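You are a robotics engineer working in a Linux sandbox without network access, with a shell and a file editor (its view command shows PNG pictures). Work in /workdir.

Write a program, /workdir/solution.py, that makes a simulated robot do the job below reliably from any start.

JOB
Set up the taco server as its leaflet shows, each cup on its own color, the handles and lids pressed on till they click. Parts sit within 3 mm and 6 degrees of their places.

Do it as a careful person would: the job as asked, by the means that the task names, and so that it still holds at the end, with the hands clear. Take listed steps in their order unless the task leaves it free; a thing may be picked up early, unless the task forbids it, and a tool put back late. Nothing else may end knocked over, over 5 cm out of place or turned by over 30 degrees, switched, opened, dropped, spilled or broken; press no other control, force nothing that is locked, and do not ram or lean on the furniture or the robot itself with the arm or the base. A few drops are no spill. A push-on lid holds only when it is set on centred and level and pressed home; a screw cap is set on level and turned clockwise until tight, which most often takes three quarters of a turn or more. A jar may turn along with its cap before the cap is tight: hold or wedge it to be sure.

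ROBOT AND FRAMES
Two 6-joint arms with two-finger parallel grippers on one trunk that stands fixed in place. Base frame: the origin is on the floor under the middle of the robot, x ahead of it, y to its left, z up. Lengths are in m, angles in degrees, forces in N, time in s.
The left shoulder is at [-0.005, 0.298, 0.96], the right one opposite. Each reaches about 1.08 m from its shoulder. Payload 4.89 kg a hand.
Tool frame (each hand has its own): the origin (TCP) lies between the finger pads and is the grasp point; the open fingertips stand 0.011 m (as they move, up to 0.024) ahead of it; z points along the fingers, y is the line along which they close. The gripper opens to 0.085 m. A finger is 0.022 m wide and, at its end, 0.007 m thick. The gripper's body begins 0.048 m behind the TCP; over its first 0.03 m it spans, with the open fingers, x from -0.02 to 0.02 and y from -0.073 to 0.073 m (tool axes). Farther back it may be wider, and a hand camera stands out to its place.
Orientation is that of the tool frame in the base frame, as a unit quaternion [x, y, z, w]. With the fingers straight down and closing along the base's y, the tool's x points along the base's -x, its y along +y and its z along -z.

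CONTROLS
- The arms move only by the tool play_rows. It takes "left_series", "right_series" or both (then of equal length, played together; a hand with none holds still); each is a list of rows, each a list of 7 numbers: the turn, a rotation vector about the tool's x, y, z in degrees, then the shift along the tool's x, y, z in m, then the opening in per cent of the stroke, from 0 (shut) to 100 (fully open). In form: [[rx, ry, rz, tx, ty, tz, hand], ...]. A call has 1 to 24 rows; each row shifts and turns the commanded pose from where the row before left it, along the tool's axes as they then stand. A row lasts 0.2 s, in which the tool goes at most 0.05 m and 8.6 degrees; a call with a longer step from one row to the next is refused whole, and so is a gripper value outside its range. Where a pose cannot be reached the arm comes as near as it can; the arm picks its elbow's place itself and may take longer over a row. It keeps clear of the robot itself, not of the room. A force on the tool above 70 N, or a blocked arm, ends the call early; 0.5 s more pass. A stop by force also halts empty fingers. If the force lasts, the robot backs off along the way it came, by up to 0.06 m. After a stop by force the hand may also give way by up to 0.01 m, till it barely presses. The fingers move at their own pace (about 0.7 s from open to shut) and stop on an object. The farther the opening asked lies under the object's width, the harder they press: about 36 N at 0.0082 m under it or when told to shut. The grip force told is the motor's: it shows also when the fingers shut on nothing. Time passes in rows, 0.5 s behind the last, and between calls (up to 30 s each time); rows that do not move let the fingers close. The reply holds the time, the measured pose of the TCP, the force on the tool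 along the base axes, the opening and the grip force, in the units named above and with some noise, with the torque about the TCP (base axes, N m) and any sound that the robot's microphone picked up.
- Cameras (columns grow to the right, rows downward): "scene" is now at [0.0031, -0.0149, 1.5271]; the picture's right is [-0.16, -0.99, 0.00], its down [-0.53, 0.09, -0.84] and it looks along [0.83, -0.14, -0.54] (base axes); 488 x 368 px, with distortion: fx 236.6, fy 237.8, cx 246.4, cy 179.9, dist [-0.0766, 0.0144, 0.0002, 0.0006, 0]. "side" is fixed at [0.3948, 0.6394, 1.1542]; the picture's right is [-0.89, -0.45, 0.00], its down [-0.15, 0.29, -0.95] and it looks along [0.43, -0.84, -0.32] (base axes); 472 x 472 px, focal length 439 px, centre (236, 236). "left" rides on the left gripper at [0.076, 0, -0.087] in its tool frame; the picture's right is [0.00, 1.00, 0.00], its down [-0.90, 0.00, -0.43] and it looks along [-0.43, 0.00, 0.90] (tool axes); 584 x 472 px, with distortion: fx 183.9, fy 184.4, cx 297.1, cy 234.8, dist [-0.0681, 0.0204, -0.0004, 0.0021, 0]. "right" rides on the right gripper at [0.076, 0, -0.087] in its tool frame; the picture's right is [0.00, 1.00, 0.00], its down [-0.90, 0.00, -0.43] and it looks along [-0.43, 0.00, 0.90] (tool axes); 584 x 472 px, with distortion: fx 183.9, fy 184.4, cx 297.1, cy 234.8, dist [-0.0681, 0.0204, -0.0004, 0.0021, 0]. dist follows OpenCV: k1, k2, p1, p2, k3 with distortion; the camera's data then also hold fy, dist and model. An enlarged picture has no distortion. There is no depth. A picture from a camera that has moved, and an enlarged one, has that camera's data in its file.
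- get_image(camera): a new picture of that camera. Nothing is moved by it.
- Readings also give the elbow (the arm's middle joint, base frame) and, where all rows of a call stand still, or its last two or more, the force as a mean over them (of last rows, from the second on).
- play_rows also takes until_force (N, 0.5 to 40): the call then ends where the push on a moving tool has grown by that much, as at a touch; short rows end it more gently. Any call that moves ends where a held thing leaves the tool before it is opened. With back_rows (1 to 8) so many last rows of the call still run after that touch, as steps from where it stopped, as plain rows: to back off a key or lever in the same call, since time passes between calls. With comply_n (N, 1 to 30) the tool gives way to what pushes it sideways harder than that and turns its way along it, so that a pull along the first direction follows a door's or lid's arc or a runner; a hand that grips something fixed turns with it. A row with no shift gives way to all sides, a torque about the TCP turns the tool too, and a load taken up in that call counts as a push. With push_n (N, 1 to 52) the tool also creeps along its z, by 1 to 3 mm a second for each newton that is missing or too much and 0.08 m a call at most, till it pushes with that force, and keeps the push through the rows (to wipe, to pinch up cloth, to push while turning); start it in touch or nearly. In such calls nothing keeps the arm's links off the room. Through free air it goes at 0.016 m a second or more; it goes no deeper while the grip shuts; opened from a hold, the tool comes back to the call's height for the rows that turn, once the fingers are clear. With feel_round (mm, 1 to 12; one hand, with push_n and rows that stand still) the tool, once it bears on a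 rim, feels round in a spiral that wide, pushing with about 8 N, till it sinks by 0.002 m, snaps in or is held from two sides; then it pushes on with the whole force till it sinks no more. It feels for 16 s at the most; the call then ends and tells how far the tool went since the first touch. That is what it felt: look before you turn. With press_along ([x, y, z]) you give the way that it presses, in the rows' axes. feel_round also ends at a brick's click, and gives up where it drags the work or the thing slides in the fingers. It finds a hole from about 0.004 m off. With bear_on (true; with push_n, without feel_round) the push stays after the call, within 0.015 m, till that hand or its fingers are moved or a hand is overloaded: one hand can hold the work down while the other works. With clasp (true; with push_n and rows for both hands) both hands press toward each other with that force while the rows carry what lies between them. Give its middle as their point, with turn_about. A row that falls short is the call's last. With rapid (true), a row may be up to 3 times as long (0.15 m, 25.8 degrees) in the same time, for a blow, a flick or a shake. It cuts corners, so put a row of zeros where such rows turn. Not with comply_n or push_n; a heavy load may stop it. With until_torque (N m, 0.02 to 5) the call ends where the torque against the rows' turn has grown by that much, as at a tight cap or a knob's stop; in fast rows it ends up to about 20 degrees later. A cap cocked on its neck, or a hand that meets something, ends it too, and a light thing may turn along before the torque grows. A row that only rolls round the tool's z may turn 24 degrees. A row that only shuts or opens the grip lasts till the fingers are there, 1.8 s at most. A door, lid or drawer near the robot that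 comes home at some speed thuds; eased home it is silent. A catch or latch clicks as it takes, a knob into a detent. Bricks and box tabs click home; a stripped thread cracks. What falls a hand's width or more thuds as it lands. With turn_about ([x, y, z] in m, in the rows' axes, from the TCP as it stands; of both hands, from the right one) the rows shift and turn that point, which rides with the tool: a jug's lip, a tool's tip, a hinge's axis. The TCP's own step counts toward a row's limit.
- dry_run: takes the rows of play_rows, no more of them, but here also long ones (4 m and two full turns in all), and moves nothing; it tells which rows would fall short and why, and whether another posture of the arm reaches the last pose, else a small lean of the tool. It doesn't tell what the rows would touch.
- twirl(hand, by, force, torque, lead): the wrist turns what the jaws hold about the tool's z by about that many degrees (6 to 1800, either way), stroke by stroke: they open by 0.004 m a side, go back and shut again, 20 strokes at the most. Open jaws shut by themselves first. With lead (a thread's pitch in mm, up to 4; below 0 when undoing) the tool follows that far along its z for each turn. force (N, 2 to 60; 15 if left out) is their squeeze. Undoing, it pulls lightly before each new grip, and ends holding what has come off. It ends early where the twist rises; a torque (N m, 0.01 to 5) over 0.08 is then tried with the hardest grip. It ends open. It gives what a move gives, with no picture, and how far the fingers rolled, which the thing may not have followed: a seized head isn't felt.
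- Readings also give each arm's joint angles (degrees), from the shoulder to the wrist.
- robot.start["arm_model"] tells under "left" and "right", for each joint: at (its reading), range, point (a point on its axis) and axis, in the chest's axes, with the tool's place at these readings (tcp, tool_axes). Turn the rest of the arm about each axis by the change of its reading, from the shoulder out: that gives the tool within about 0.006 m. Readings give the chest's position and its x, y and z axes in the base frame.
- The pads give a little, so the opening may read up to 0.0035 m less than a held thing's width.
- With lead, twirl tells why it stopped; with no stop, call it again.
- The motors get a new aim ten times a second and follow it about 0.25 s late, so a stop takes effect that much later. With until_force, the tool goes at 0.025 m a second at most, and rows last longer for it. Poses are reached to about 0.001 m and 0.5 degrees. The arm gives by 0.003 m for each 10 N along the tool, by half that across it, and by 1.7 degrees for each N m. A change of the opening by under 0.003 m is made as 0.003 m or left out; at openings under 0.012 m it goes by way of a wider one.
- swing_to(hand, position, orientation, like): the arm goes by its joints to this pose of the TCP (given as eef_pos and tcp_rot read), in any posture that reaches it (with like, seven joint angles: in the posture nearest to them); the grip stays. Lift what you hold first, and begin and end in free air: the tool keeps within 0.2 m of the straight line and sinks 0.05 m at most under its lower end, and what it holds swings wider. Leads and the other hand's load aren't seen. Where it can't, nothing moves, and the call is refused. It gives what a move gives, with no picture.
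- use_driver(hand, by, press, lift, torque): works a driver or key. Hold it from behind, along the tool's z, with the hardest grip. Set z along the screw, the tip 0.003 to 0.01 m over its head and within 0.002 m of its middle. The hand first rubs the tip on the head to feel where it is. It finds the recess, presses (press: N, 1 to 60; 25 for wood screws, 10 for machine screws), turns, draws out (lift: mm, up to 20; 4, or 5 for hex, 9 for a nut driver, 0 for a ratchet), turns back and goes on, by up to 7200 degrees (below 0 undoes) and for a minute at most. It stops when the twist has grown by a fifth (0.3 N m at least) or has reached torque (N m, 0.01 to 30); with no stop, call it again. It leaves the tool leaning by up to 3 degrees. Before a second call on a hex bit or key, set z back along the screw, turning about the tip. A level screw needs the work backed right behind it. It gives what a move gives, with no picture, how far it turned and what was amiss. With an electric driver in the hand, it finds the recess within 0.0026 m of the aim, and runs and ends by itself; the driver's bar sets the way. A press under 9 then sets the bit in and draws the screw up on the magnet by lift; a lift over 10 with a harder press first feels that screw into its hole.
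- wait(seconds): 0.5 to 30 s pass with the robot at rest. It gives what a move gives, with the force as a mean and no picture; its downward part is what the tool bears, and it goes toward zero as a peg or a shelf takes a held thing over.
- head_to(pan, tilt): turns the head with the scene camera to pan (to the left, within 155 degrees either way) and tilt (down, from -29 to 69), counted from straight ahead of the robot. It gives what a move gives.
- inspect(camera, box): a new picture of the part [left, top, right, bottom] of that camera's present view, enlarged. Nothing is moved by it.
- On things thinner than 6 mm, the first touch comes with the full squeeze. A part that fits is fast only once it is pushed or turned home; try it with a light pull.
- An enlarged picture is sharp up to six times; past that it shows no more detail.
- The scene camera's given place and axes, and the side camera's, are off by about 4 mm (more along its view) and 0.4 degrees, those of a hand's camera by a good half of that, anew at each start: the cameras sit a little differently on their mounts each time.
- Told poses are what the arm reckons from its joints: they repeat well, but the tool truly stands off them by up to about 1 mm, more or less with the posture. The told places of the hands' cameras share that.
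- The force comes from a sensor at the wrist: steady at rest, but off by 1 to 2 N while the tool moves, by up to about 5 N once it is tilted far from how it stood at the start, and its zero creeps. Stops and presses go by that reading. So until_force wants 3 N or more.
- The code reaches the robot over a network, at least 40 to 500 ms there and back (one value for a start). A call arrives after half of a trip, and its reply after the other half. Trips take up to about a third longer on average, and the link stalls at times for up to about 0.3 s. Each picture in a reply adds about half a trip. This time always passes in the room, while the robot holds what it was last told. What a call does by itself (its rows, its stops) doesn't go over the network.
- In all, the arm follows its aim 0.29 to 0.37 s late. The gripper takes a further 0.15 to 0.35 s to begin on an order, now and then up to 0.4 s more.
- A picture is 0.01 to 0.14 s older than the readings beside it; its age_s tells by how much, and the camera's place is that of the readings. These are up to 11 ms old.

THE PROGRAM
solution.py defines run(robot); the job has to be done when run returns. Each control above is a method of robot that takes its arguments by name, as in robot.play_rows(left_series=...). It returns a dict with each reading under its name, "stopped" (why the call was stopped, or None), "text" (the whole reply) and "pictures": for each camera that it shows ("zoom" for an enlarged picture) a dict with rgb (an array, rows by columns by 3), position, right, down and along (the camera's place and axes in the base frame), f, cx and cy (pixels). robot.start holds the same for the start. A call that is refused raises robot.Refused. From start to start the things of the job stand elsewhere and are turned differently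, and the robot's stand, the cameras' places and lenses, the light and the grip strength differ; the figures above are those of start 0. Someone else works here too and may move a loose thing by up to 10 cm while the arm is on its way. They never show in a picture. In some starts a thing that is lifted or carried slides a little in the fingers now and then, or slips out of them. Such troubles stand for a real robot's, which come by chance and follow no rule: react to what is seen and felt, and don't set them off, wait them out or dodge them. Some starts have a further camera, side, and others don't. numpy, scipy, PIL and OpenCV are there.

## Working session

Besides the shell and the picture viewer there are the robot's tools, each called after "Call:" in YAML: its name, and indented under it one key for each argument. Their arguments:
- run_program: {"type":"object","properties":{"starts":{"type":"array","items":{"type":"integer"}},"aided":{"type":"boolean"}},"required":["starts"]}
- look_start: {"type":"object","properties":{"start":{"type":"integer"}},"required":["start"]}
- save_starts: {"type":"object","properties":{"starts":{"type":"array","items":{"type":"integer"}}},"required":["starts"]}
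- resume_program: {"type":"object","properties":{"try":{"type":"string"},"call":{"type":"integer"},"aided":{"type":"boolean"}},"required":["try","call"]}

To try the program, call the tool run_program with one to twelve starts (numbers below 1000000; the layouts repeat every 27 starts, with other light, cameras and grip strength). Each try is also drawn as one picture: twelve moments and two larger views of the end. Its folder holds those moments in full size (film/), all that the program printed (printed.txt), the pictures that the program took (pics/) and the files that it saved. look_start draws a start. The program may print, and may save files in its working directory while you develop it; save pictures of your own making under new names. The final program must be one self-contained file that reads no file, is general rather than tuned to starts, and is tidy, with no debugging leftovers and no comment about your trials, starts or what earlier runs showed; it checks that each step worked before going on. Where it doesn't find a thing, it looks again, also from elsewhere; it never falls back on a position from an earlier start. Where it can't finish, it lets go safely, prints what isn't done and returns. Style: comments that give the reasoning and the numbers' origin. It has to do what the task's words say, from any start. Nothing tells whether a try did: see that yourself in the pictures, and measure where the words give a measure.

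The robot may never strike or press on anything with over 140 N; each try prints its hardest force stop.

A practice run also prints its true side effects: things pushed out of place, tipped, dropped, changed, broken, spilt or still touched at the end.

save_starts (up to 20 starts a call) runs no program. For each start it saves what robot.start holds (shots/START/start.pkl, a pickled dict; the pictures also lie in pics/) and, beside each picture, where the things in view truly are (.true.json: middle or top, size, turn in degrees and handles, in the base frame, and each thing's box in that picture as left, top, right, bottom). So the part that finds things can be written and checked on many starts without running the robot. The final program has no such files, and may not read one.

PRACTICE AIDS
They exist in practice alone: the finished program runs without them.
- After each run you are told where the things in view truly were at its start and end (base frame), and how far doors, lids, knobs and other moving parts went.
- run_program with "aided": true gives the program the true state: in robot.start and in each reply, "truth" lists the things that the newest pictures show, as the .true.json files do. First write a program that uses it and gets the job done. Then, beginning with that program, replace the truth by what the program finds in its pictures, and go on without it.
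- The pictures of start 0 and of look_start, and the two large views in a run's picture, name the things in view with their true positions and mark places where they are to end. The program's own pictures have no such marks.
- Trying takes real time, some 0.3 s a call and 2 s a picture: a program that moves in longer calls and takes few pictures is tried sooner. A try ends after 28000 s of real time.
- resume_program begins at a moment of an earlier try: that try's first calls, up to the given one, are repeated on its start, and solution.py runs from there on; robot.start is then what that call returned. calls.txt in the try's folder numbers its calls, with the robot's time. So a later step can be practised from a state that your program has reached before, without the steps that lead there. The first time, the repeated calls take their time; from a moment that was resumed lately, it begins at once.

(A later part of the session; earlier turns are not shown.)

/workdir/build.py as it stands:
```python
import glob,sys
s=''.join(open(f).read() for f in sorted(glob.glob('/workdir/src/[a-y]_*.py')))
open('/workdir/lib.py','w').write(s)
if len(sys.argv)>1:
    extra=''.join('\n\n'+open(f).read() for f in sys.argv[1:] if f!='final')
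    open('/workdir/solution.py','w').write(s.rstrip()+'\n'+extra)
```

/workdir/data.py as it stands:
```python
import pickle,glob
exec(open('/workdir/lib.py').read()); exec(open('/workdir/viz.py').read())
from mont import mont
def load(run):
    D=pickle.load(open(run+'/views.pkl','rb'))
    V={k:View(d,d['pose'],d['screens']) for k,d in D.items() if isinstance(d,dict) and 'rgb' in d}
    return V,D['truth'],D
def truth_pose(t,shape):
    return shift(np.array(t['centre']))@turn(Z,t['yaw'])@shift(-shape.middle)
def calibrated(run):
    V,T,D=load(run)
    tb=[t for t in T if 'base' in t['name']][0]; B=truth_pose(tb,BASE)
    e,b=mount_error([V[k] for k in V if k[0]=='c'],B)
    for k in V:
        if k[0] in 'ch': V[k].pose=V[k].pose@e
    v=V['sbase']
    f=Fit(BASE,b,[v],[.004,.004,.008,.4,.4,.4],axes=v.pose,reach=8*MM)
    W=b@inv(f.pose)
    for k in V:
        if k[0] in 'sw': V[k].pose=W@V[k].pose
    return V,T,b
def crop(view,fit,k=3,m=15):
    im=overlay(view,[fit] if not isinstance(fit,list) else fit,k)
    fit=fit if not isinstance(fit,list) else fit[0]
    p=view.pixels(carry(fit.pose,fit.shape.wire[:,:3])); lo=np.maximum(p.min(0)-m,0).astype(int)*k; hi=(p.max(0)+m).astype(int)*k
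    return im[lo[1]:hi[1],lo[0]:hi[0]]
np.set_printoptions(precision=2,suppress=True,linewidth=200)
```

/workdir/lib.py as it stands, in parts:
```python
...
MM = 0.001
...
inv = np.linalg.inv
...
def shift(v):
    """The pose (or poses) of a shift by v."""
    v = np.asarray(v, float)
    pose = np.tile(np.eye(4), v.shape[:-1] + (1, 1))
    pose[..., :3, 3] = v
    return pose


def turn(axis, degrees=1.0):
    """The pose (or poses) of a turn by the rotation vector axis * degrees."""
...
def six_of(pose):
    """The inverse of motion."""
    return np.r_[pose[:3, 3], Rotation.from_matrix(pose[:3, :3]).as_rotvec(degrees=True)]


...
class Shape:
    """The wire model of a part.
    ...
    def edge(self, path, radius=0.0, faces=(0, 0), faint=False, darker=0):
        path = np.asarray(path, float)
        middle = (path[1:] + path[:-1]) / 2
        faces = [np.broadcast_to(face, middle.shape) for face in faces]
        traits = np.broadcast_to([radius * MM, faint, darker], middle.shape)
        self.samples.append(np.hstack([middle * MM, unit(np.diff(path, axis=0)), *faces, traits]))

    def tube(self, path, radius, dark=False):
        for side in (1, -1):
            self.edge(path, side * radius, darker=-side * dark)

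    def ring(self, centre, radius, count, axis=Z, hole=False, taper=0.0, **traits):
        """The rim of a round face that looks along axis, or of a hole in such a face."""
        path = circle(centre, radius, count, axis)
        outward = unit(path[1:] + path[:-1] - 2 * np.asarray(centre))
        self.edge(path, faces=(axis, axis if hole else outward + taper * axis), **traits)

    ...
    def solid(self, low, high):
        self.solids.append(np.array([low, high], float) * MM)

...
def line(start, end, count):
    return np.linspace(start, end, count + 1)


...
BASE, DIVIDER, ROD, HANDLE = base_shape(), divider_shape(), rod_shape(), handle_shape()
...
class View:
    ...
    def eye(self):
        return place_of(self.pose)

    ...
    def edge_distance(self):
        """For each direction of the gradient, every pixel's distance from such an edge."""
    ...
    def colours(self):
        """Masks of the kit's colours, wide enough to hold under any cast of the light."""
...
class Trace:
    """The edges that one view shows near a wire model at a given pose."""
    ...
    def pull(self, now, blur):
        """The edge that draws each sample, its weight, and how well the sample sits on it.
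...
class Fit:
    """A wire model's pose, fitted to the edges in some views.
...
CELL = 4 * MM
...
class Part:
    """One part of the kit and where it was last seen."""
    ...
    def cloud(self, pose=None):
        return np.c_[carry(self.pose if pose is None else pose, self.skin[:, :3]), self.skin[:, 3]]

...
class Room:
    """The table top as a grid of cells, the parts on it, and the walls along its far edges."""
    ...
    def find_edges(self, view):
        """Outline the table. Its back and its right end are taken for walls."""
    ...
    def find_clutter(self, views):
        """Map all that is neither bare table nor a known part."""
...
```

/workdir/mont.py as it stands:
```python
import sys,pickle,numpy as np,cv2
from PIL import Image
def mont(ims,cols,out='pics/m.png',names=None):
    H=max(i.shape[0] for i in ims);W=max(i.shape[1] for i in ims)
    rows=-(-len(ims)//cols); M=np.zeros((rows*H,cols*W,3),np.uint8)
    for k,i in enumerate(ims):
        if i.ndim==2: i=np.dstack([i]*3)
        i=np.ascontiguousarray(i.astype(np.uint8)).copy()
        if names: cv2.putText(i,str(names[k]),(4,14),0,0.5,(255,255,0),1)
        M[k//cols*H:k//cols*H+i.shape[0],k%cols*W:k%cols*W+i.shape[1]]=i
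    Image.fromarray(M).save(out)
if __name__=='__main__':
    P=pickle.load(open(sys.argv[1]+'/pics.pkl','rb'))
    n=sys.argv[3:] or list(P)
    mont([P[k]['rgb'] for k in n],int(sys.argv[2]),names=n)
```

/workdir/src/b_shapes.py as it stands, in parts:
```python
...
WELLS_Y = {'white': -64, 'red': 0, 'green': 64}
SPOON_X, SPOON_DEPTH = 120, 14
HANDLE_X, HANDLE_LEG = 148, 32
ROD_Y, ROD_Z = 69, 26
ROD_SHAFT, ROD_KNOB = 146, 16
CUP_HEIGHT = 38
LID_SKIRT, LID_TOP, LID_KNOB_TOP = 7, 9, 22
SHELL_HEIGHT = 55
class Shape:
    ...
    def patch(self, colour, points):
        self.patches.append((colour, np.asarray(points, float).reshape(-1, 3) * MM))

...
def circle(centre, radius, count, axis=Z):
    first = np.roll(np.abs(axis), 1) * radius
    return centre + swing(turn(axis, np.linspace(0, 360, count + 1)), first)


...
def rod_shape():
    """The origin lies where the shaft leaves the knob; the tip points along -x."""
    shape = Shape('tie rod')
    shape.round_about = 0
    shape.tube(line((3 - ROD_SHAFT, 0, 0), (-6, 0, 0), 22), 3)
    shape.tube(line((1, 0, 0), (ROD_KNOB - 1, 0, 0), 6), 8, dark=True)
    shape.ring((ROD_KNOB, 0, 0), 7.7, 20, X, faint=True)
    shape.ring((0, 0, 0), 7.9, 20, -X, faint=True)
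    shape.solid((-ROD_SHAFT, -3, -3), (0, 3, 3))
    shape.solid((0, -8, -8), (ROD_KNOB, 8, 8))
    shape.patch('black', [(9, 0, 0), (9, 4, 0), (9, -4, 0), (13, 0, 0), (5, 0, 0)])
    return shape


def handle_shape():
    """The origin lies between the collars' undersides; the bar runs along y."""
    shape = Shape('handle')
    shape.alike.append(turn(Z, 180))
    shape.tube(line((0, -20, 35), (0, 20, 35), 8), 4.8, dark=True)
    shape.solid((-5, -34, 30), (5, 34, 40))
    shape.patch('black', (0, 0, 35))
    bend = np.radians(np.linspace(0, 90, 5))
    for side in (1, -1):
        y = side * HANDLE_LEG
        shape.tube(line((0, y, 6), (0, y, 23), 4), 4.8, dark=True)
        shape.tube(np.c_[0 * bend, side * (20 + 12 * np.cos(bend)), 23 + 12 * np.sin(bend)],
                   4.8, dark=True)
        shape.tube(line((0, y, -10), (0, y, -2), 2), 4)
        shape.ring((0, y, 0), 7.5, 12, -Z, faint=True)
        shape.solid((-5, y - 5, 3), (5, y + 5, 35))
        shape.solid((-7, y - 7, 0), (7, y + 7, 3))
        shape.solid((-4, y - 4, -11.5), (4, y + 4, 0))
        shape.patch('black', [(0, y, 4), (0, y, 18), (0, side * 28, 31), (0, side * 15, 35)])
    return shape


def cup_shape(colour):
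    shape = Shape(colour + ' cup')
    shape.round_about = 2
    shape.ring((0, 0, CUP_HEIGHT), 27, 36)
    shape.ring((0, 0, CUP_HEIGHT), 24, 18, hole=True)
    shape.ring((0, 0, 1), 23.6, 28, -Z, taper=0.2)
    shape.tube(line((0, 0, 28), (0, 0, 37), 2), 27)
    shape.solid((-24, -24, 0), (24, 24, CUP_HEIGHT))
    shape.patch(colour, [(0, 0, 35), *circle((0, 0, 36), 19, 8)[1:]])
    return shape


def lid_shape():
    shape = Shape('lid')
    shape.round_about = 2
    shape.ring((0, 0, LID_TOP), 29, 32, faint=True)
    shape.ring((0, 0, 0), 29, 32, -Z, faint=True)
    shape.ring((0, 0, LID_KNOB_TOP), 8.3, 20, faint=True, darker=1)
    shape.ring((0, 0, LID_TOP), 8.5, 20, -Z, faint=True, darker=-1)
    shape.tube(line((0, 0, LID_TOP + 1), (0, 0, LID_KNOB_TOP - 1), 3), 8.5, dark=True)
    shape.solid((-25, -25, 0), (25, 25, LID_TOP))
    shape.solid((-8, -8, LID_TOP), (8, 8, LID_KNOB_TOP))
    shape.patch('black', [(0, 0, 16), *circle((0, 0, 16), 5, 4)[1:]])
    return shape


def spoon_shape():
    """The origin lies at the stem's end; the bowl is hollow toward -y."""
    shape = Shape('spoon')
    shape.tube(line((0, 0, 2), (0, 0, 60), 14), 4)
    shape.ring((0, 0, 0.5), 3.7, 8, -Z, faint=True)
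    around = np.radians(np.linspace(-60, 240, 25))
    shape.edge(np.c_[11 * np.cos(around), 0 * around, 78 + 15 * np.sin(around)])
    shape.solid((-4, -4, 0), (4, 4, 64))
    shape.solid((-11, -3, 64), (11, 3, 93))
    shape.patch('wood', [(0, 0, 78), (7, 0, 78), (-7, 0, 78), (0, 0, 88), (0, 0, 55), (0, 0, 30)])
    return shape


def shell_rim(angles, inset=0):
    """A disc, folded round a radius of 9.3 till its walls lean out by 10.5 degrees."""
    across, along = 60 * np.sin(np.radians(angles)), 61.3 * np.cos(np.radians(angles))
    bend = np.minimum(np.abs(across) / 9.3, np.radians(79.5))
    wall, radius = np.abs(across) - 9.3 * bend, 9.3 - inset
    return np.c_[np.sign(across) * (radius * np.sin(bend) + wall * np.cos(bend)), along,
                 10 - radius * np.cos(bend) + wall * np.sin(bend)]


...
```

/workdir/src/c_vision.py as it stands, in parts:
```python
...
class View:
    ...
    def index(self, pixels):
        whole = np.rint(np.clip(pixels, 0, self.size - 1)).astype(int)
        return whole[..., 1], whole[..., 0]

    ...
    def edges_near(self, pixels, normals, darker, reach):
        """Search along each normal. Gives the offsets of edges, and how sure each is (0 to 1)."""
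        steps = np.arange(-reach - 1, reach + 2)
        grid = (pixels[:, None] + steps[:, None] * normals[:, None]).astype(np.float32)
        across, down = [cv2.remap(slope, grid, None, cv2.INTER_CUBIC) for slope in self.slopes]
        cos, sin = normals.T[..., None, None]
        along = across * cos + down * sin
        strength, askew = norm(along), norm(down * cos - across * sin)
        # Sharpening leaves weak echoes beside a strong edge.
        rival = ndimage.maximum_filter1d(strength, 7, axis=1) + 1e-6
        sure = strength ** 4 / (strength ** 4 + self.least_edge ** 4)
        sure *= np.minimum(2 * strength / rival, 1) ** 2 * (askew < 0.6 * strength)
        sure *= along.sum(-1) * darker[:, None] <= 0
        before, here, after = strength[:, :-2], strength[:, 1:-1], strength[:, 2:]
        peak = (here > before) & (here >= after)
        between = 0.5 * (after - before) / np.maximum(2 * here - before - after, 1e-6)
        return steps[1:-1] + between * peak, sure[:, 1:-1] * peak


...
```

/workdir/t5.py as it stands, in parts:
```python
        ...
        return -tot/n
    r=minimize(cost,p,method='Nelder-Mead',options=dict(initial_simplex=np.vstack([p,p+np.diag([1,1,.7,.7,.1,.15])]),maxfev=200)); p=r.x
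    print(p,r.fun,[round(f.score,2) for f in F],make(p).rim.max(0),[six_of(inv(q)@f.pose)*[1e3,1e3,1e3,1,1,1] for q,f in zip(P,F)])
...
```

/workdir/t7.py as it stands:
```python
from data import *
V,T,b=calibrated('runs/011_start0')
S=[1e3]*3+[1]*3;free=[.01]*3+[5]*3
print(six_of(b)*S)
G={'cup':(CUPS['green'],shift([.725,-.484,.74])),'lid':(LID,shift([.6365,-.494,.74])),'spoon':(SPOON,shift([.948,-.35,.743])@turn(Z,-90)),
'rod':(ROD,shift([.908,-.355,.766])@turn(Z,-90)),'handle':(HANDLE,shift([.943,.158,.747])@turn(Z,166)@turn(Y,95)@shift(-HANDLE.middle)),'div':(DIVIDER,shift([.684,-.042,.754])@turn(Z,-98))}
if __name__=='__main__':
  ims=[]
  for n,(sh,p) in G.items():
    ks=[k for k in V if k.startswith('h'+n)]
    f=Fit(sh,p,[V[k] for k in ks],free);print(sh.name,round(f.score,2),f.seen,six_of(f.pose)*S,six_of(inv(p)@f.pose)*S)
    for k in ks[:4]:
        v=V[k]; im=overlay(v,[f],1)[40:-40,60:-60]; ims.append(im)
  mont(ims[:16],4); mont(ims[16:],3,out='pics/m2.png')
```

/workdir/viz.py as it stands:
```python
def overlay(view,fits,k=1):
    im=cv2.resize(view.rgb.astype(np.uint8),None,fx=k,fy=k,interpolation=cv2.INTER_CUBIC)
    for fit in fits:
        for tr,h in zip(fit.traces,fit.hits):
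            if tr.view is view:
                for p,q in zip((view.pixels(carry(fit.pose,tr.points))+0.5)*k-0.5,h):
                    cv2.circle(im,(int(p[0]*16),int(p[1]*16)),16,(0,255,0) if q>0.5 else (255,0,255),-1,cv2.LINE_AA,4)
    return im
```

View /workdir/pics/m.png

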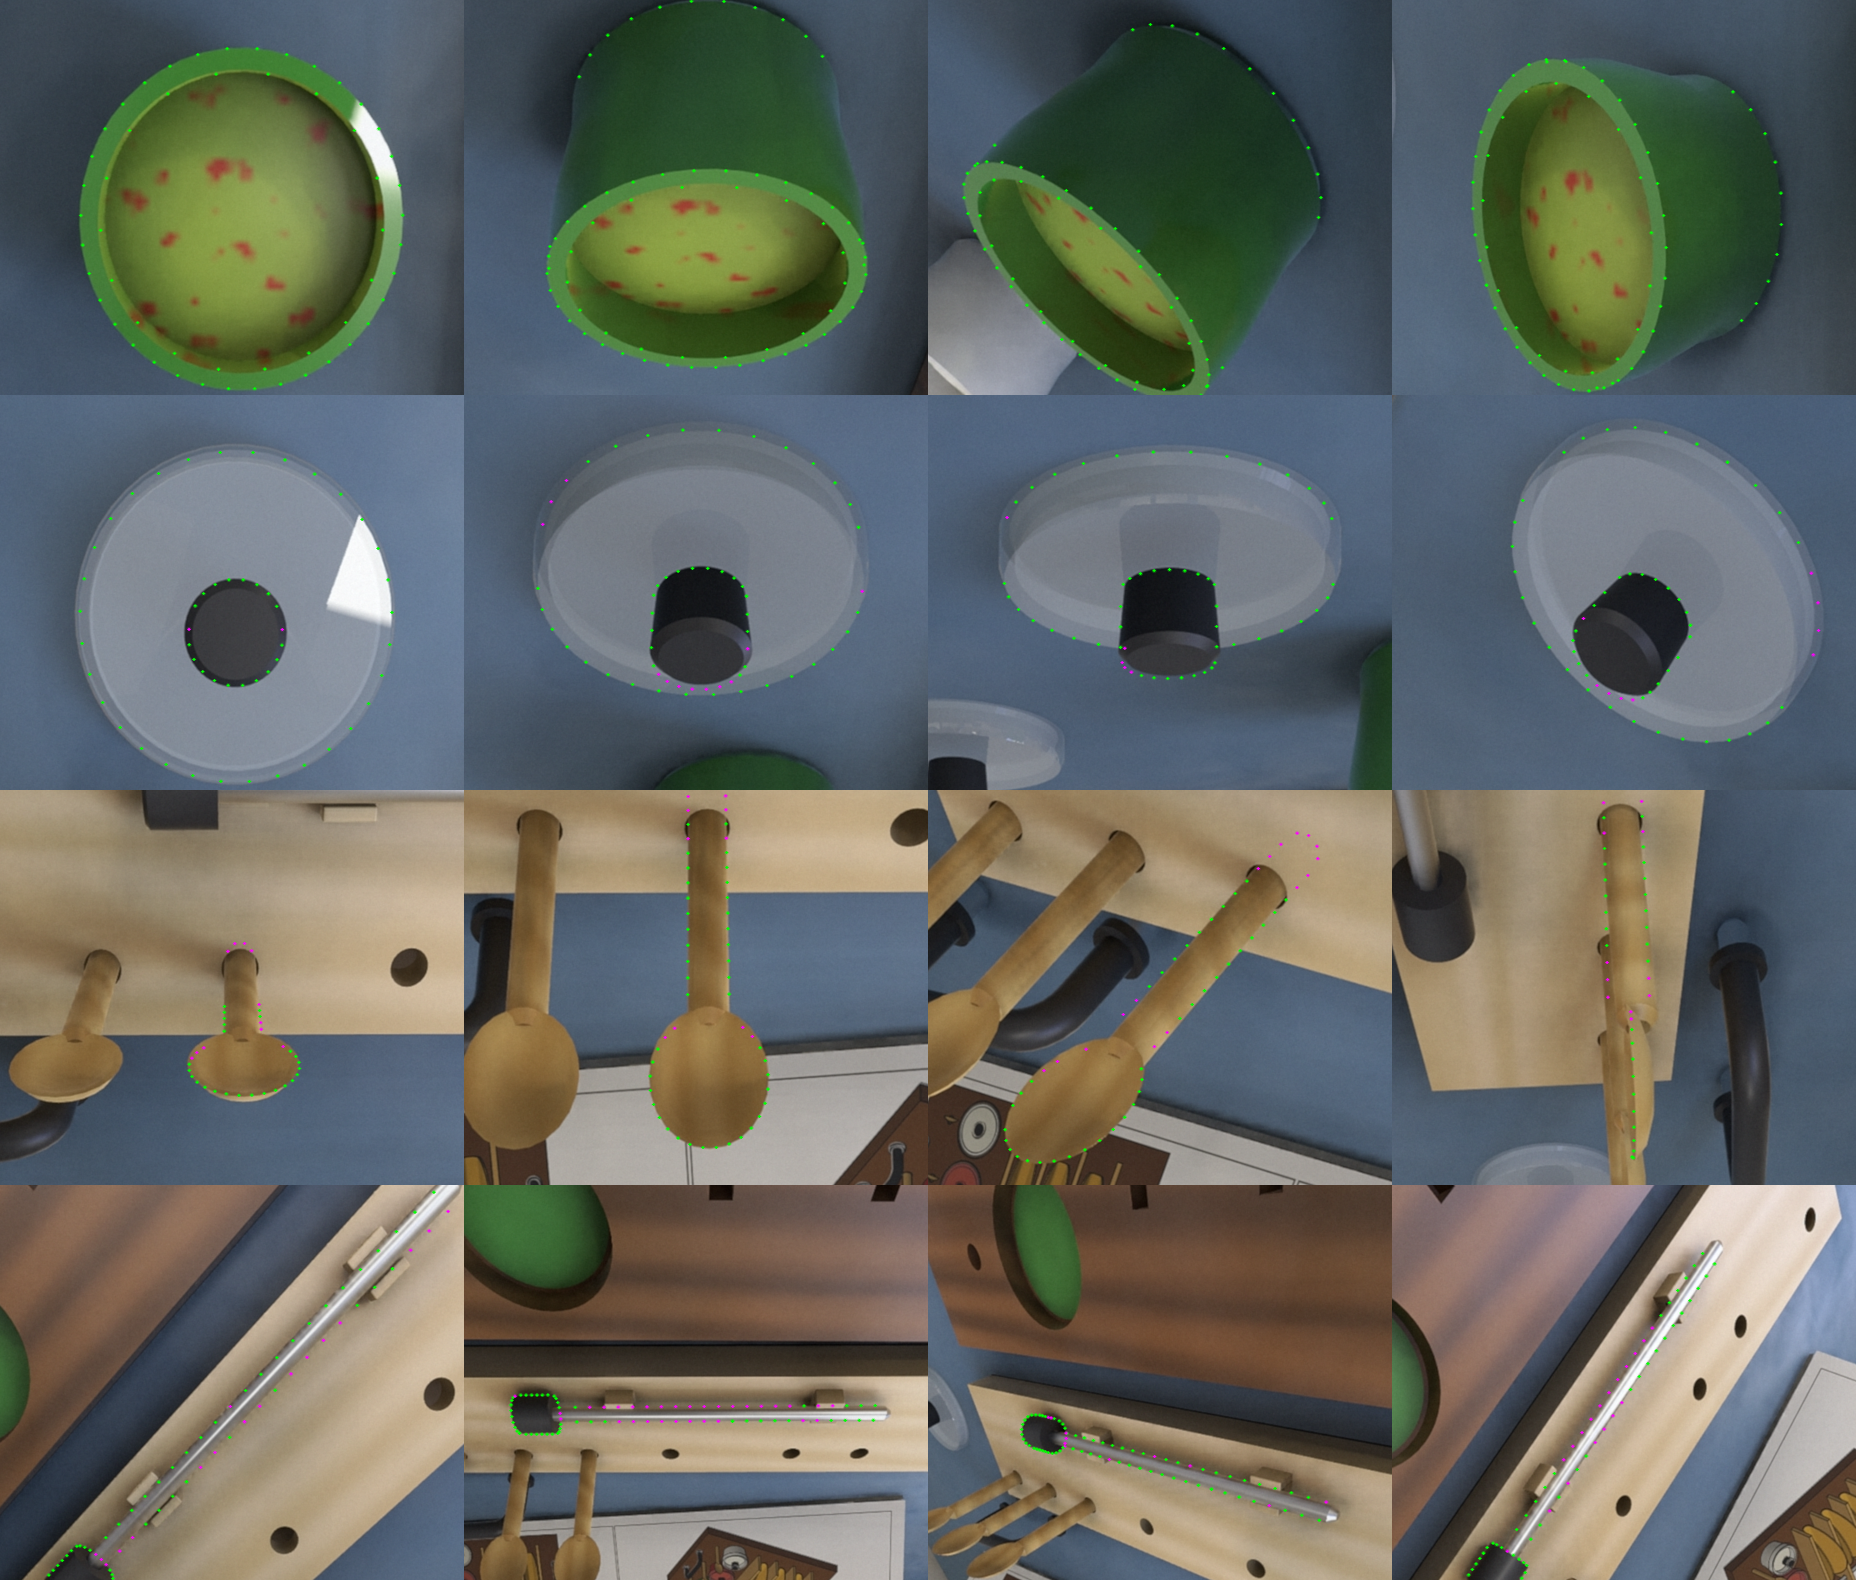

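```bash
cd /workdir && cat > t8.py <<'E'
from t7 import *
from scipy.optimize import minimize
def lid(p):
    R,H,r0,r1,K=p; s=Shape('lid')
    s.ring((0,0,H),R,48,faint=True); s.ring((0,0,0),R,48,-Z,faint=True)
    s.ring((0,0,K),r1-1,20,faint=True,darker=1,taper=1); s.ring((0,0,H),r0,20,-Z,faint=True,darker=-1)
    for z in np.linspace(H+2,K-3,4): s.tube(line((0,0,z-1),(0,0,z+1),1),r0+(r1-r0)*(z-H)/(K-1-H),dark=True)
    s.solid((-1,-1,0),(1,1,2)); return s
def spoon(p):
    r0,r1,off,a,bb,c=p; s=Shape('sp')
    for z in np.linspace(18,58,14): s.tube(line((0,0,z-1),(0,0,z+1),1),r0+(r1-r0)*(z-18)/40)
    ar=np.radians(np.linspace(-60,240,31)); s.edge(np.c_[a*np.cos(ar),0*ar+off,c+bb*np.sin(ar)])
    s.solid((-1,-1,14),(1,1,16)); return s
def rod(p):
    r,L,K,R=p; s=Shape('r')
    s.tube(line((5-L,0,0),(-6,0,0),22),r); s.tube(line((1,0,0),(K-1,0,0),6),R,dark=True)
    s.ring((K,0,0),R-.3,20,X,faint=True); s.ring((0,0,0),R,20,-X,faint=True); s.ring((-L,0,0),1,12,-X,faint=True,taper=.7)
    s.solid((-60,-1,-1),(-58,1,1)); return s
def handle(p):
    r,H,Rb,rp,Lp,rc=p; s=Shape('h')
    s.tube(line((0,-20,H),(0,20,H),8),r,dark=True); bend=np.radians(np.linspace(0,90,5))
    for side in (1,-1):
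        y=side*32
        s.tube(line((0,y,6),(0,y,23),4),r,dark=True); s.tube(np.c_[0*bend,side*(32-Rb+Rb*np.cos(bend)),H-Rb+Rb*np.sin(bend)],r,dark=True)
        s.tube(line((0,y,-9),(0,y,-2),3),rp); s.ring((0,y,0),rc,16,-Z,faint=True); s.ring((0,y,3),rc,16,Z,faint=True); s.ring((0,y,-Lp),rp-1,12,-Z,faint=True,taper=1)
    s.solid((-1,-1,14),(1,1,16)); return s
ims=[]
for n,make,p,sl,dz in [('lid',lid,[30,9,8.5,9,21],[.01,.01,1e-5,.01,.01,.01],.0006),('spoon',spoon,[4,3.3,-1.8,11,15,78],[.01,.01,1e-5,1,1,3],.0005),('rod',rod,[3,146,16,8],free,0),('handle',handle,[4.8,35,12,4,11.5,7.5],free,0)]:
    ks=[k for k in V if k.startswith('h'+n)]; p=np.array(p,float); q=shift([0,0,dz])@G[n][1]
    for blur in (.8,.5,.3,.3,.3):
        f=Fit(make(p),q,[V[k] for k in ks],sl)
        def cost(p):
            sh=make(p); h=[]
            for k in ks:
                tr=Trace(sh,f.pose,V[k],2*MM); h.append(tr.pull(np.zeros(len(tr.points)),blur*MM)[2])
            return -np.concatenate(h).mean()
        r=minimize(cost,p,method='Nelder-Mead',options=dict(initial_simplex=np.vstack([p,p+np.eye(len(p))*.4]),maxfev=150)); p=r.x
    print(n,p,round(r.fun,2),round(f.score,2),six_of(inv(q)@f.pose)*S)
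    ims+=[overlay(V[k],[f],1)[40:-40,60:-60] for k in ks[{'lid':slice(1,3),'spoon':slice(2,5,2),'rod':slice(2,3),'handle':slice(0,3)}[n]]]
for d in np.arange(7,13,.5):
    s=Shape('w'); s.solid((-1,-1,-20),(1,1,-19))
    for y in (-64,0,64): s.ring((76,y,-d),24.5,40,hole=True)
    h=[]
    for k in ['hrod1','hrod2','c0','c1','c2','c3','sbase']:
        tr=Trace(s,b,V[k],2*MM); h.append(tr.pull(np.zeros(len(tr.points)),.3*MM)[2])
    print(d,round(np.concatenate(h).mean(),3),end='; ')
mont(ims,4)
E
python3 t8.py
```

```text
[ 774.99 -264.74  760.67   -0.     -0.    -90.29]
lid [28.64  8.57  8.31  8.88 21.  ] -0.74 0.87 [ 1.66 -0.51  0.   -0.    0.    0.  ]
spoon [ 3.91  4.03 -2.02 11.08 15.51 77.87] -0.82 0.91 [-0.82 -0.25  0.    0.48 -0.13  0.36]
rod [  2.9  146.28  15.92   7.74] -0.63 0.75 [-1.04 -0.48  0.51 -0.02 -0.01  0.32]
handle [ 4.93 35.11 12.04  5.14 12.06  7.23] -0.35 0.45 [ 1.55  0.5   1.27 -0.17  3.8   0.08]
7.0 0.184; 7.5 0.196; 8.0 0.228; 8.5 0.273; 9.0 0.318; 9.5 0.351; 10.0 0.368; 10.5 0.372; 11.0 0.361; 11.5 0.337; 12.0 0.313; 12.5 0.285; 
```

View /workdir/pics/m.png

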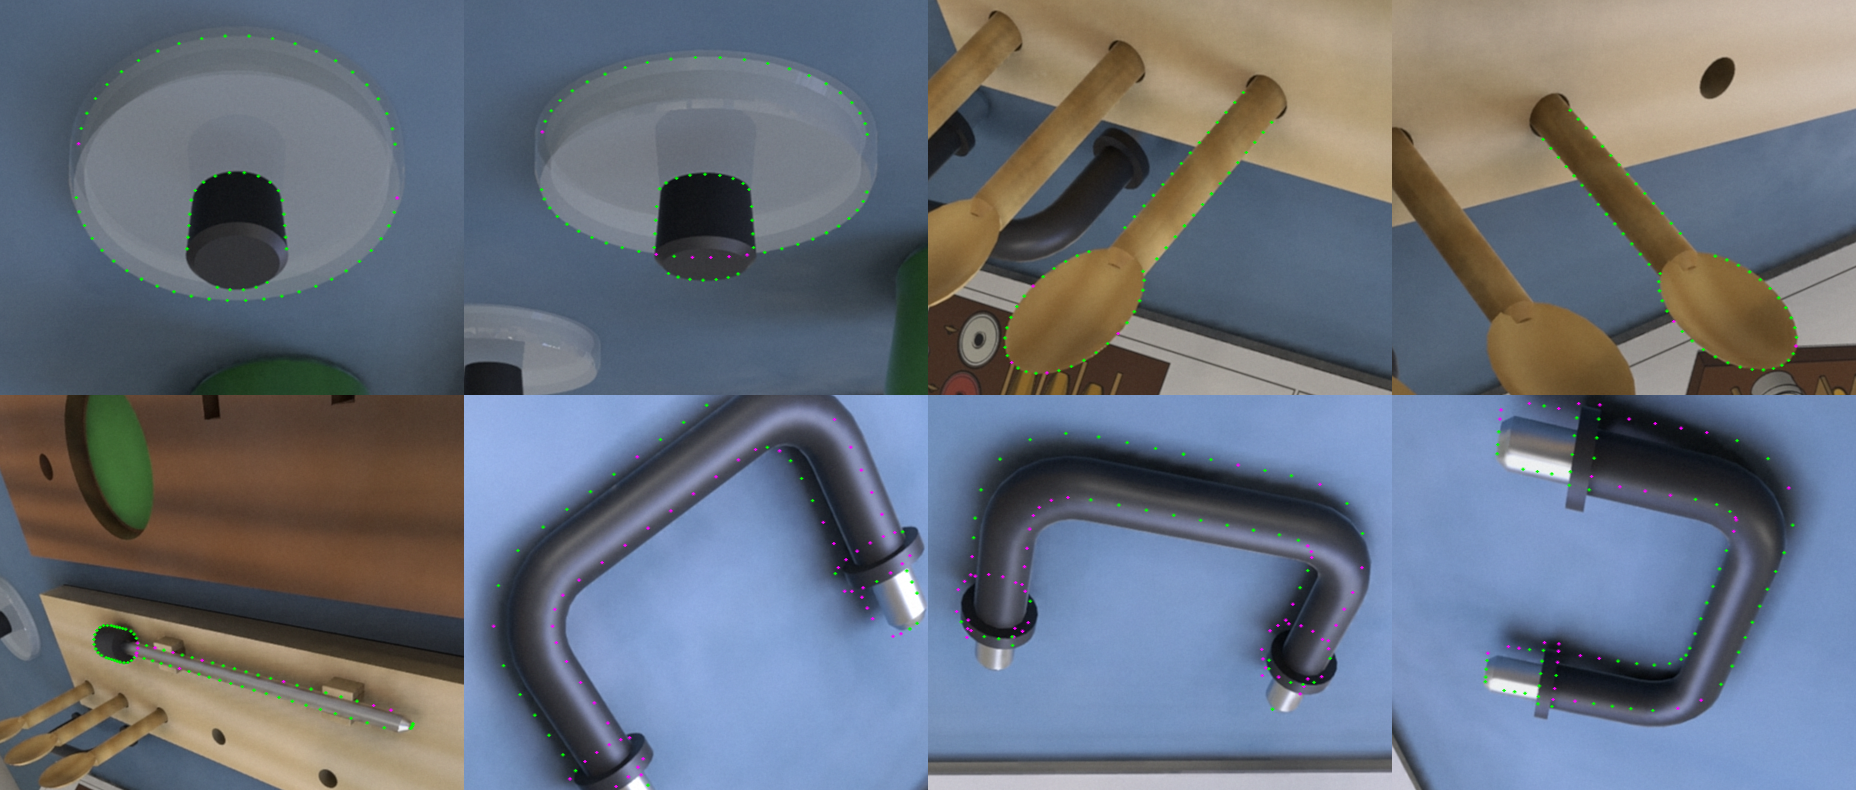

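```bash
cd /workdir && python3 - <<'E'
p='src/c_vision.py'; s=open(p).read()
s=s.replace("""        sure = strength ** 4 / (strength ** 4 + self.least_edge ** 4)
""","""        # A shadow's rim is a broad slope: only what rises above its surroundings counts.
        sharp = np.maximum(strength - 1.5 * ndimage.grey_opening(strength, (1, 9)), 0)
        sure = sharp ** 4 / (sharp ** 4 + self.least_edge ** 4)
""")
open(p,'w').write(s)
s=open('t8.py').read()
s=s.replace("R,H,r0,r1,K=p; s=Shape('lid')","R,H,r0,r1,K,H2=p; s=Shape('lid'); s.ring((0,0,0),30,48,-Z,faint=True)").replace("s.ring((0,0,H),R,48,faint=True)","s.ring((0,0,H2),30,48,faint=True)").replace("[30,9,8.5,9,21]","[28.6,8,8.2,9,21,7.3]")
s=s.replace(",r,dark=True)",",r)")
s=s[:s.index("for d in")]+"mont(ims,4)"
open('t8.py','w').write(s)
E
python3 build.py; python3 t7.py; python3 t8.py
```

```text
[ 774.99 -264.74  760.69   -0.     -0.    -90.29]
green cup 0.9 261 [ 724.25 -483.84  740.55   -0.2    -0.19   -0.24] [-0.75  0.16  0.55 -0.2  -0.19 -0.24]
lid 0.78 223 [ 638.29 -494.57  740.07    0.56    0.89    0.02] [ 1.79 -0.57  0.07  0.56  0.89  0.02]
spoon 0.67 245 [ 948.85 -349.15  743.91    1.81   -2.06  -88.93] [-0.85  0.85  0.91  2.47 -0.16  1.05]
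tie rod 0.6 300 [ 907.64 -353.92  766.27   -0.28   -0.61  -90.03] [-1.08 -0.36  0.27  0.21 -0.57 -0.03]
handle 0.7 182 [ 956.53  155.49  747.87 -123.57   14.69  116.33] [ 0.33 -0.84  0.49 -0.17 -1.58 -0.28]
divider 0.82 279 [683.91 -40.68 754.05   0.33   0.16 -97.62] [-1.29 -0.27  0.05  0.08  0.31  0.38]
[ 774.99 -264.74  760.69   -0.     -0.    -90.29]
lid [28.42  8.37  8.15  8.95 21.02  7.52] -0.7 0.81 [ 1.59 -0.38 -0.   -0.   -0.    0.  ]
spoon [ 3.92  4.05 -2.11 11.09 15.47 77.9 ] -0.8 0.88 [-0.86 -0.3   0.    0.38 -0.11  0.44]
rod [  1.37 145.59  15.97   7.74] -0.66 0.77 [-1.14 -0.63  0.67  0.08  0.18  0.48]
handle [ 4.82 34.14 11.83  3.77 11.97  7.66] -0.68 0.74 [ 0.11 -0.63  1.26  0.02 -1.06 -0.13]
```

View /workdir/pics/m.png

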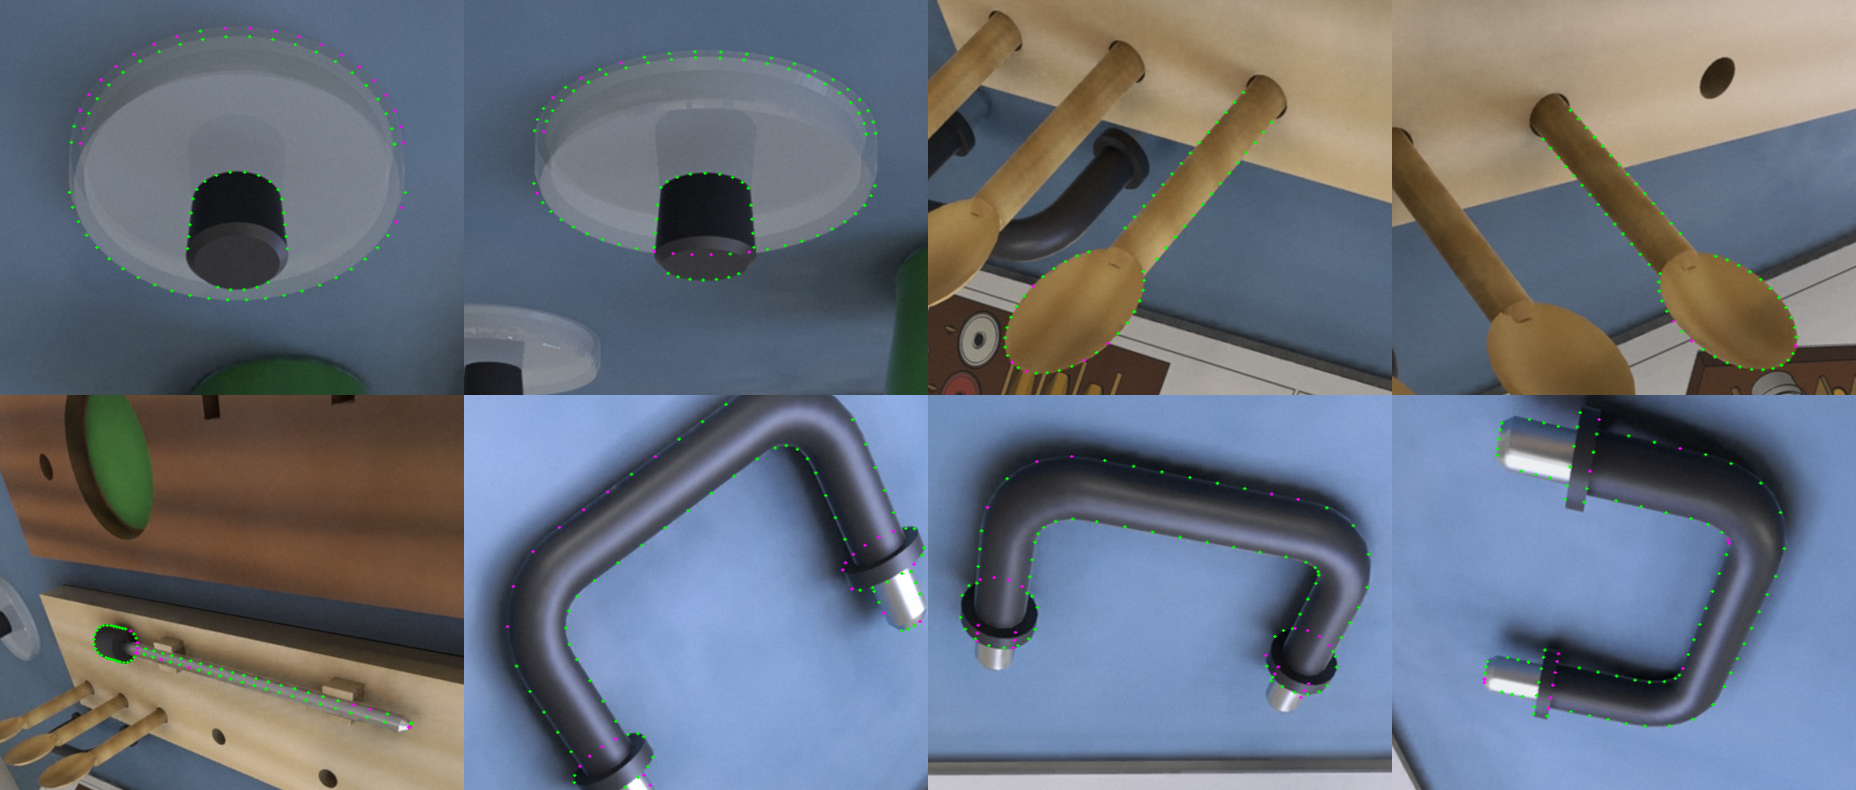

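```bash
cd /workdir && python3 - <<'E'
p='src/b_shapes.py'; s=open(p).read()
def rep(a,b):
    global s
    assert a in s,a
    s=s.replace(a,b)
def block(start,end,new):
    global s
    a=s.index(start); b=s.index(end); s=s[:a]+new+s[b:]
rep("LID_SKIRT, LID_TOP, LID_KNOB_TOP = 7, 9, 22","LID_SKIRT, LID_TOP, LID_KNOB_TOP = 6, 8, 21")
rep("HANDLE_X, HANDLE_LEG = 148, 32","HANDLE_X, HANDLE_LEG, HANDLE_BAR, HANDLE_PIN = 148, 32, 34, 12")
rep("SPOON_X, SPOON_DEPTH = 120, 14","SPOON_X, SPOON_DEPTH = 120, 15")
rep("    shape.ring((0, 0, 0), 7.9, 20, -X, faint=True)\n","    shape.ring((0, 0, 0), 7.9, 20, -X, faint=True)\n    shape.ring((-ROD_SHAFT, 0, 0), 1, 6, -X, faint=True, taper=0.7)\n")
block("def handle_shape","def cup_shape",'''def handle_shape():
    """The origin lies between the collars' undersides; the bar runs along y."""
    shape = Shape('handle')
    shape.alike.append(turn(Z, 180))
    shape.tube(line((0, -20, HANDLE_BAR), (0, 20, HANDLE_BAR), 8), 4.9)
    shape.solid((-5, -32, 29), (5, 32, 39))
    shape.patch('black', (0, 0, HANDLE_BAR))
    bend = np.radians(np.linspace(0, 90, 5))
    for side in (1, -1):
        y = side * HANDLE_LEG
        shape.tube(line((0, y, 6), (0, y, 22), 4), 4.9)
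        shape.tube(np.c_[0 * bend, side * (20 + 12 * np.cos(bend)), 22 + 12 * np.sin(bend)], 4.9)
        shape.tube(line((0, y, -10), (0, y, -2), 2), 3.8)
        shape.ring((0, y, 0), 7.5, 12, -Z, faint=True)
        shape.solid((-5, y - 5, 3), (5, y + 5, 32))
        shape.solid((-7, y - 7, 0), (7, y + 7, 3))
        shape.solid((-4, y - 4, -HANDLE_PIN), (4, y + 4, 0))
        shape.patch('black', [(0, y, 4), (0, y, 18), (0, side * 28, 30), (0, side * 15, HANDLE_BAR)])
    return shape


''')
block("def lid_shape","def shell_rim",'''def lid_shape():
    """The lid is clear: both sides of its skirt show."""
    shape = Shape('lid')
    shape.round_about = 2
    shape.ring((0, 0, 7.5), 30, 32, faint=True)
    for radius in (30, 28.5):
        shape.ring((0, 0, 0), radius, 20, -Z, faint=True)
    shape.ring((0, 0, LID_KNOB_TOP), 8, 20, faint=True, darker=1, taper=0.3)
    shape.ring((0, 0, LID_TOP), 8.1, 20, -Z, faint=True, darker=-1)
    shape.tube(line((0, 0, 10), (0, 0, 19), 3), 8.6, dark=True)
    shape.solid((-26, -26, 0), (26, 26, LID_TOP))
    shape.solid((-8, -8, LID_TOP), (8, 8, LID_KNOB_TOP))
    shape.patch('black', [(0, 0, 16), *circle((0, 0, 16), 5, 4)[1:]])
    shape.patch('not black', circle((0, 0, LID_TOP), 24, 5)[1:])
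    return shape


def spoon_shape():
    """The origin lies at the stem's end; the bowl is hollow toward -y."""
    shape = Shape('spoon')
    shape.tube(line((0, 0, 2), (0, 0, 14), 2), 4)
    shape.tube(line((0, 0, 16), (0, 0, 60), 12), 4)
    shape.ring((0, 0, 0.5), 3.7, 6, -Z, faint=True)
    around = np.radians(np.linspace(-60, 240, 25))
    shape.edge(np.c_[11 * np.cos(around), 0 * around - 2, 78 + 15.4 * np.sin(around)])
    shape.solid((-4, -4, 0), (4, 4, 64))
    shape.solid((-11, -2.2, 64), (11, 2.2, 93))
    shape.patch('wood', [(0, 0, 78), (7, 0, 78), (-7, 0, 78), (0, 0, 88), (0, 0, 55), (0, 0, 30)])
    return shape


''')
open(p,'w').write(s)
E
python3 build.py; python3 t7.py
cat > t9.py <<'E'
from data import *
import sys
V,T,D=load(sys.argv[1])
pal={'table':(0,0,120),'wood':(150,100,50),'black':(255,0,255),'white':(255,255,255),'red':(255,0,0),'green':(0,255,0),'corn':(255,255,0)}
ims=[]
for k in sys.argv[2:]:
    im=np.zeros(V[k].rgb.shape,np.uint8)
    for c,v in pal.items(): im[V[k].colours[c]]=v
    e=(V[k].edge_distance.min(0)==0)
    im[e]=(0,255,255)
    ims.append(im)
mont(ims,3,names=sys.argv[2:])
E
python3 t9.py runs/010_start0 h00 h11 h20 h30 s11 s30
```

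```text
[ 774.99 -264.74  760.69   -0.     -0.    -90.29]
green cup 0.9 261 [ 724.25 -483.84  740.55   -0.2    -0.19   -0.24] [-0.75  0.16  0.55 -0.2  -0.19 -0.24]
lid 0.83 216 [ 638.19 -494.55  740.48   -0.55   -0.22    0.07] [ 1.69 -0.55  0.48 -0.55 -0.22  0.07]
spoon 0.77 268 [ 947.77 -349.16  743.48    0.27   -0.5   -89.66] [-0.84 -0.23  0.48  0.49 -0.14  0.34]
tie rod 0.6 310 [ 907.59 -353.88  766.33   -0.02   -0.26  -89.73] [-1.12 -0.41  0.33  0.15 -0.18  0.27]
handle 0.81 192 [ 955.56  155.47  748.29 -124.78   15.23  115.15] [-0.17 -0.58  0.63 -0.01 -0.41 -0.07]
divider 0.82 279 [683.91 -40.68 754.05   0.33   0.16 -97.62] [-1.29 -0.27  0.05  0.08  0.31  0.38]
```

View /workdir/pics/m.png

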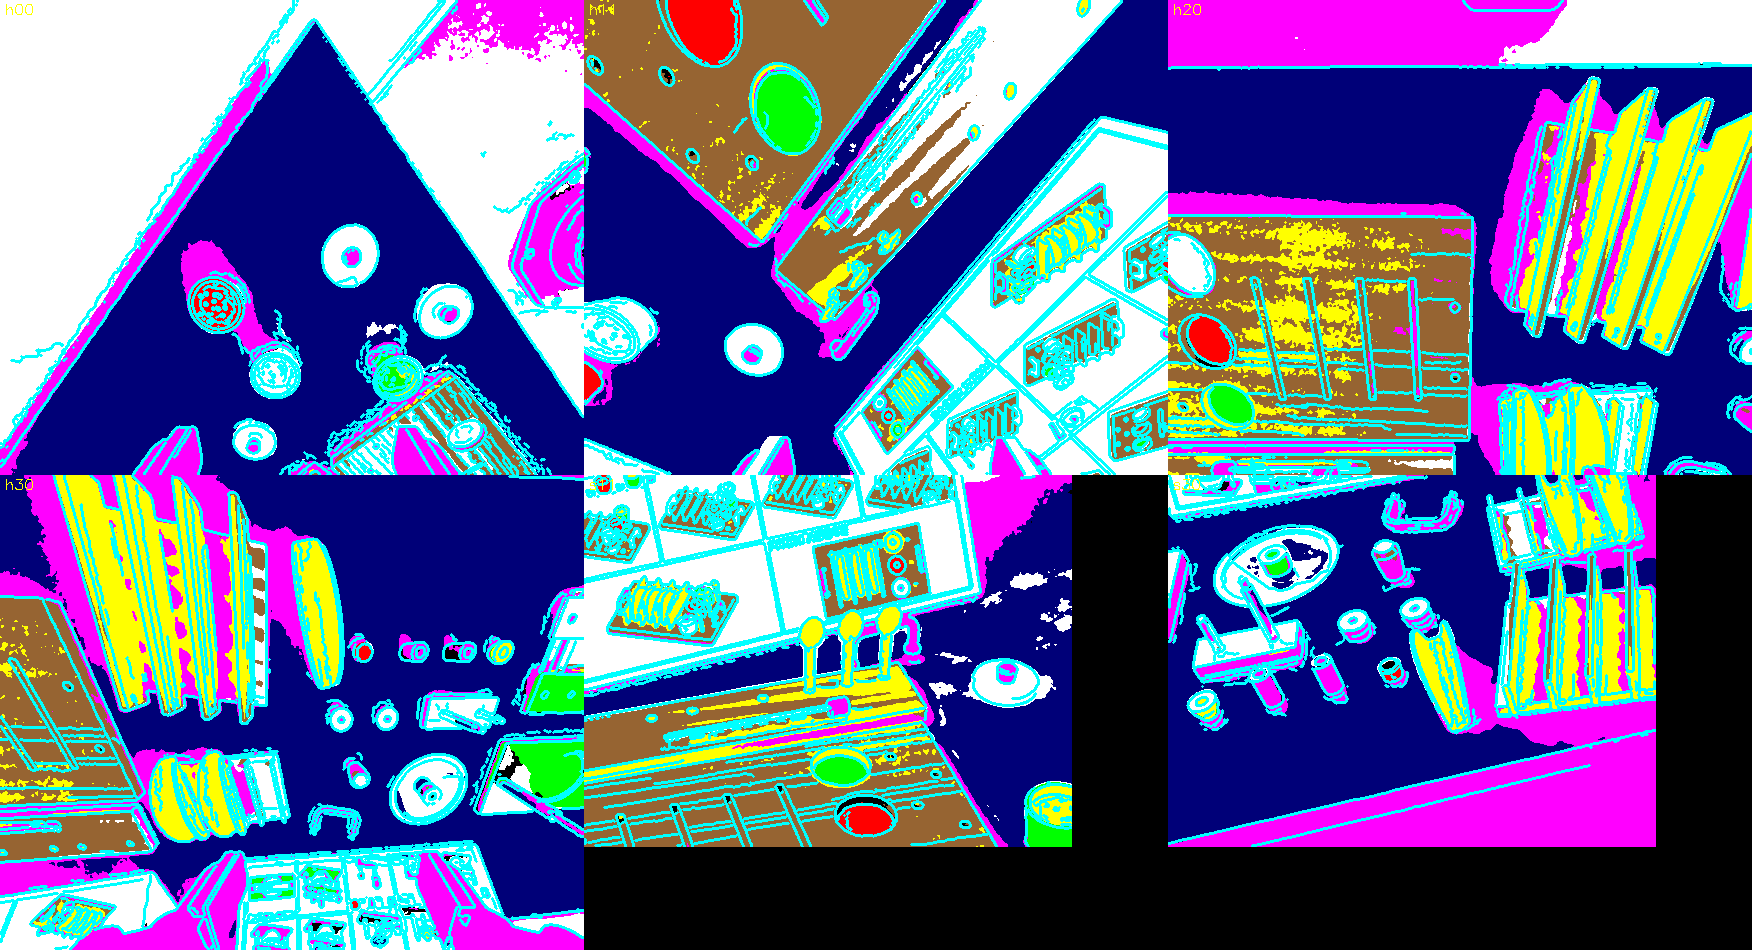

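```bash
cd /workdir && cat >> viz.py <<'E'
def room_map(room,k=2):
    im=np.zeros(room.top.shape+(3,),np.uint8); im[room.top]=60; im[room.bare]=(0,0,160)
    def put(p,c):
        i=np.rint((p[:,0]-room.GRID_X[0])/CELL).astype(int).clip(0,im.shape[0]-1); j=np.rint((p[:,1]-room.GRID_Y[0])/CELL).astype(int).clip(0,im.shape[1]-1); im[i,j]=c
    put(room.clutter,(255,0,0)); put(room.leaflets,(255,255,255))
    for p in room.parts: put(p.cloud(),(0,255,0))
    return cv2.resize(np.ascontiguousarray(im[60:260,80:440][::-1,::-1]),None,fx=k,fy=k,interpolation=cv2.INTER_NEAREST)
E
cat > t10.py <<'E'
from data import *
import sys
V,T,b=calibrated(sys.argv[1])
room=Room(None,0.74); room.parts.append(Part(BASE,b)); room.find_edges(V['wide'])
room.find_clutter([V[k] for k in V if k[0] in 'sw']); a=room_map(room)
room.find_clutter([V[k] for k in V if k[0] in 'swh']); mont([a,room_map(room)],2)
E
python3 t10.py runs/010_start0
```

```text
(no output)
```

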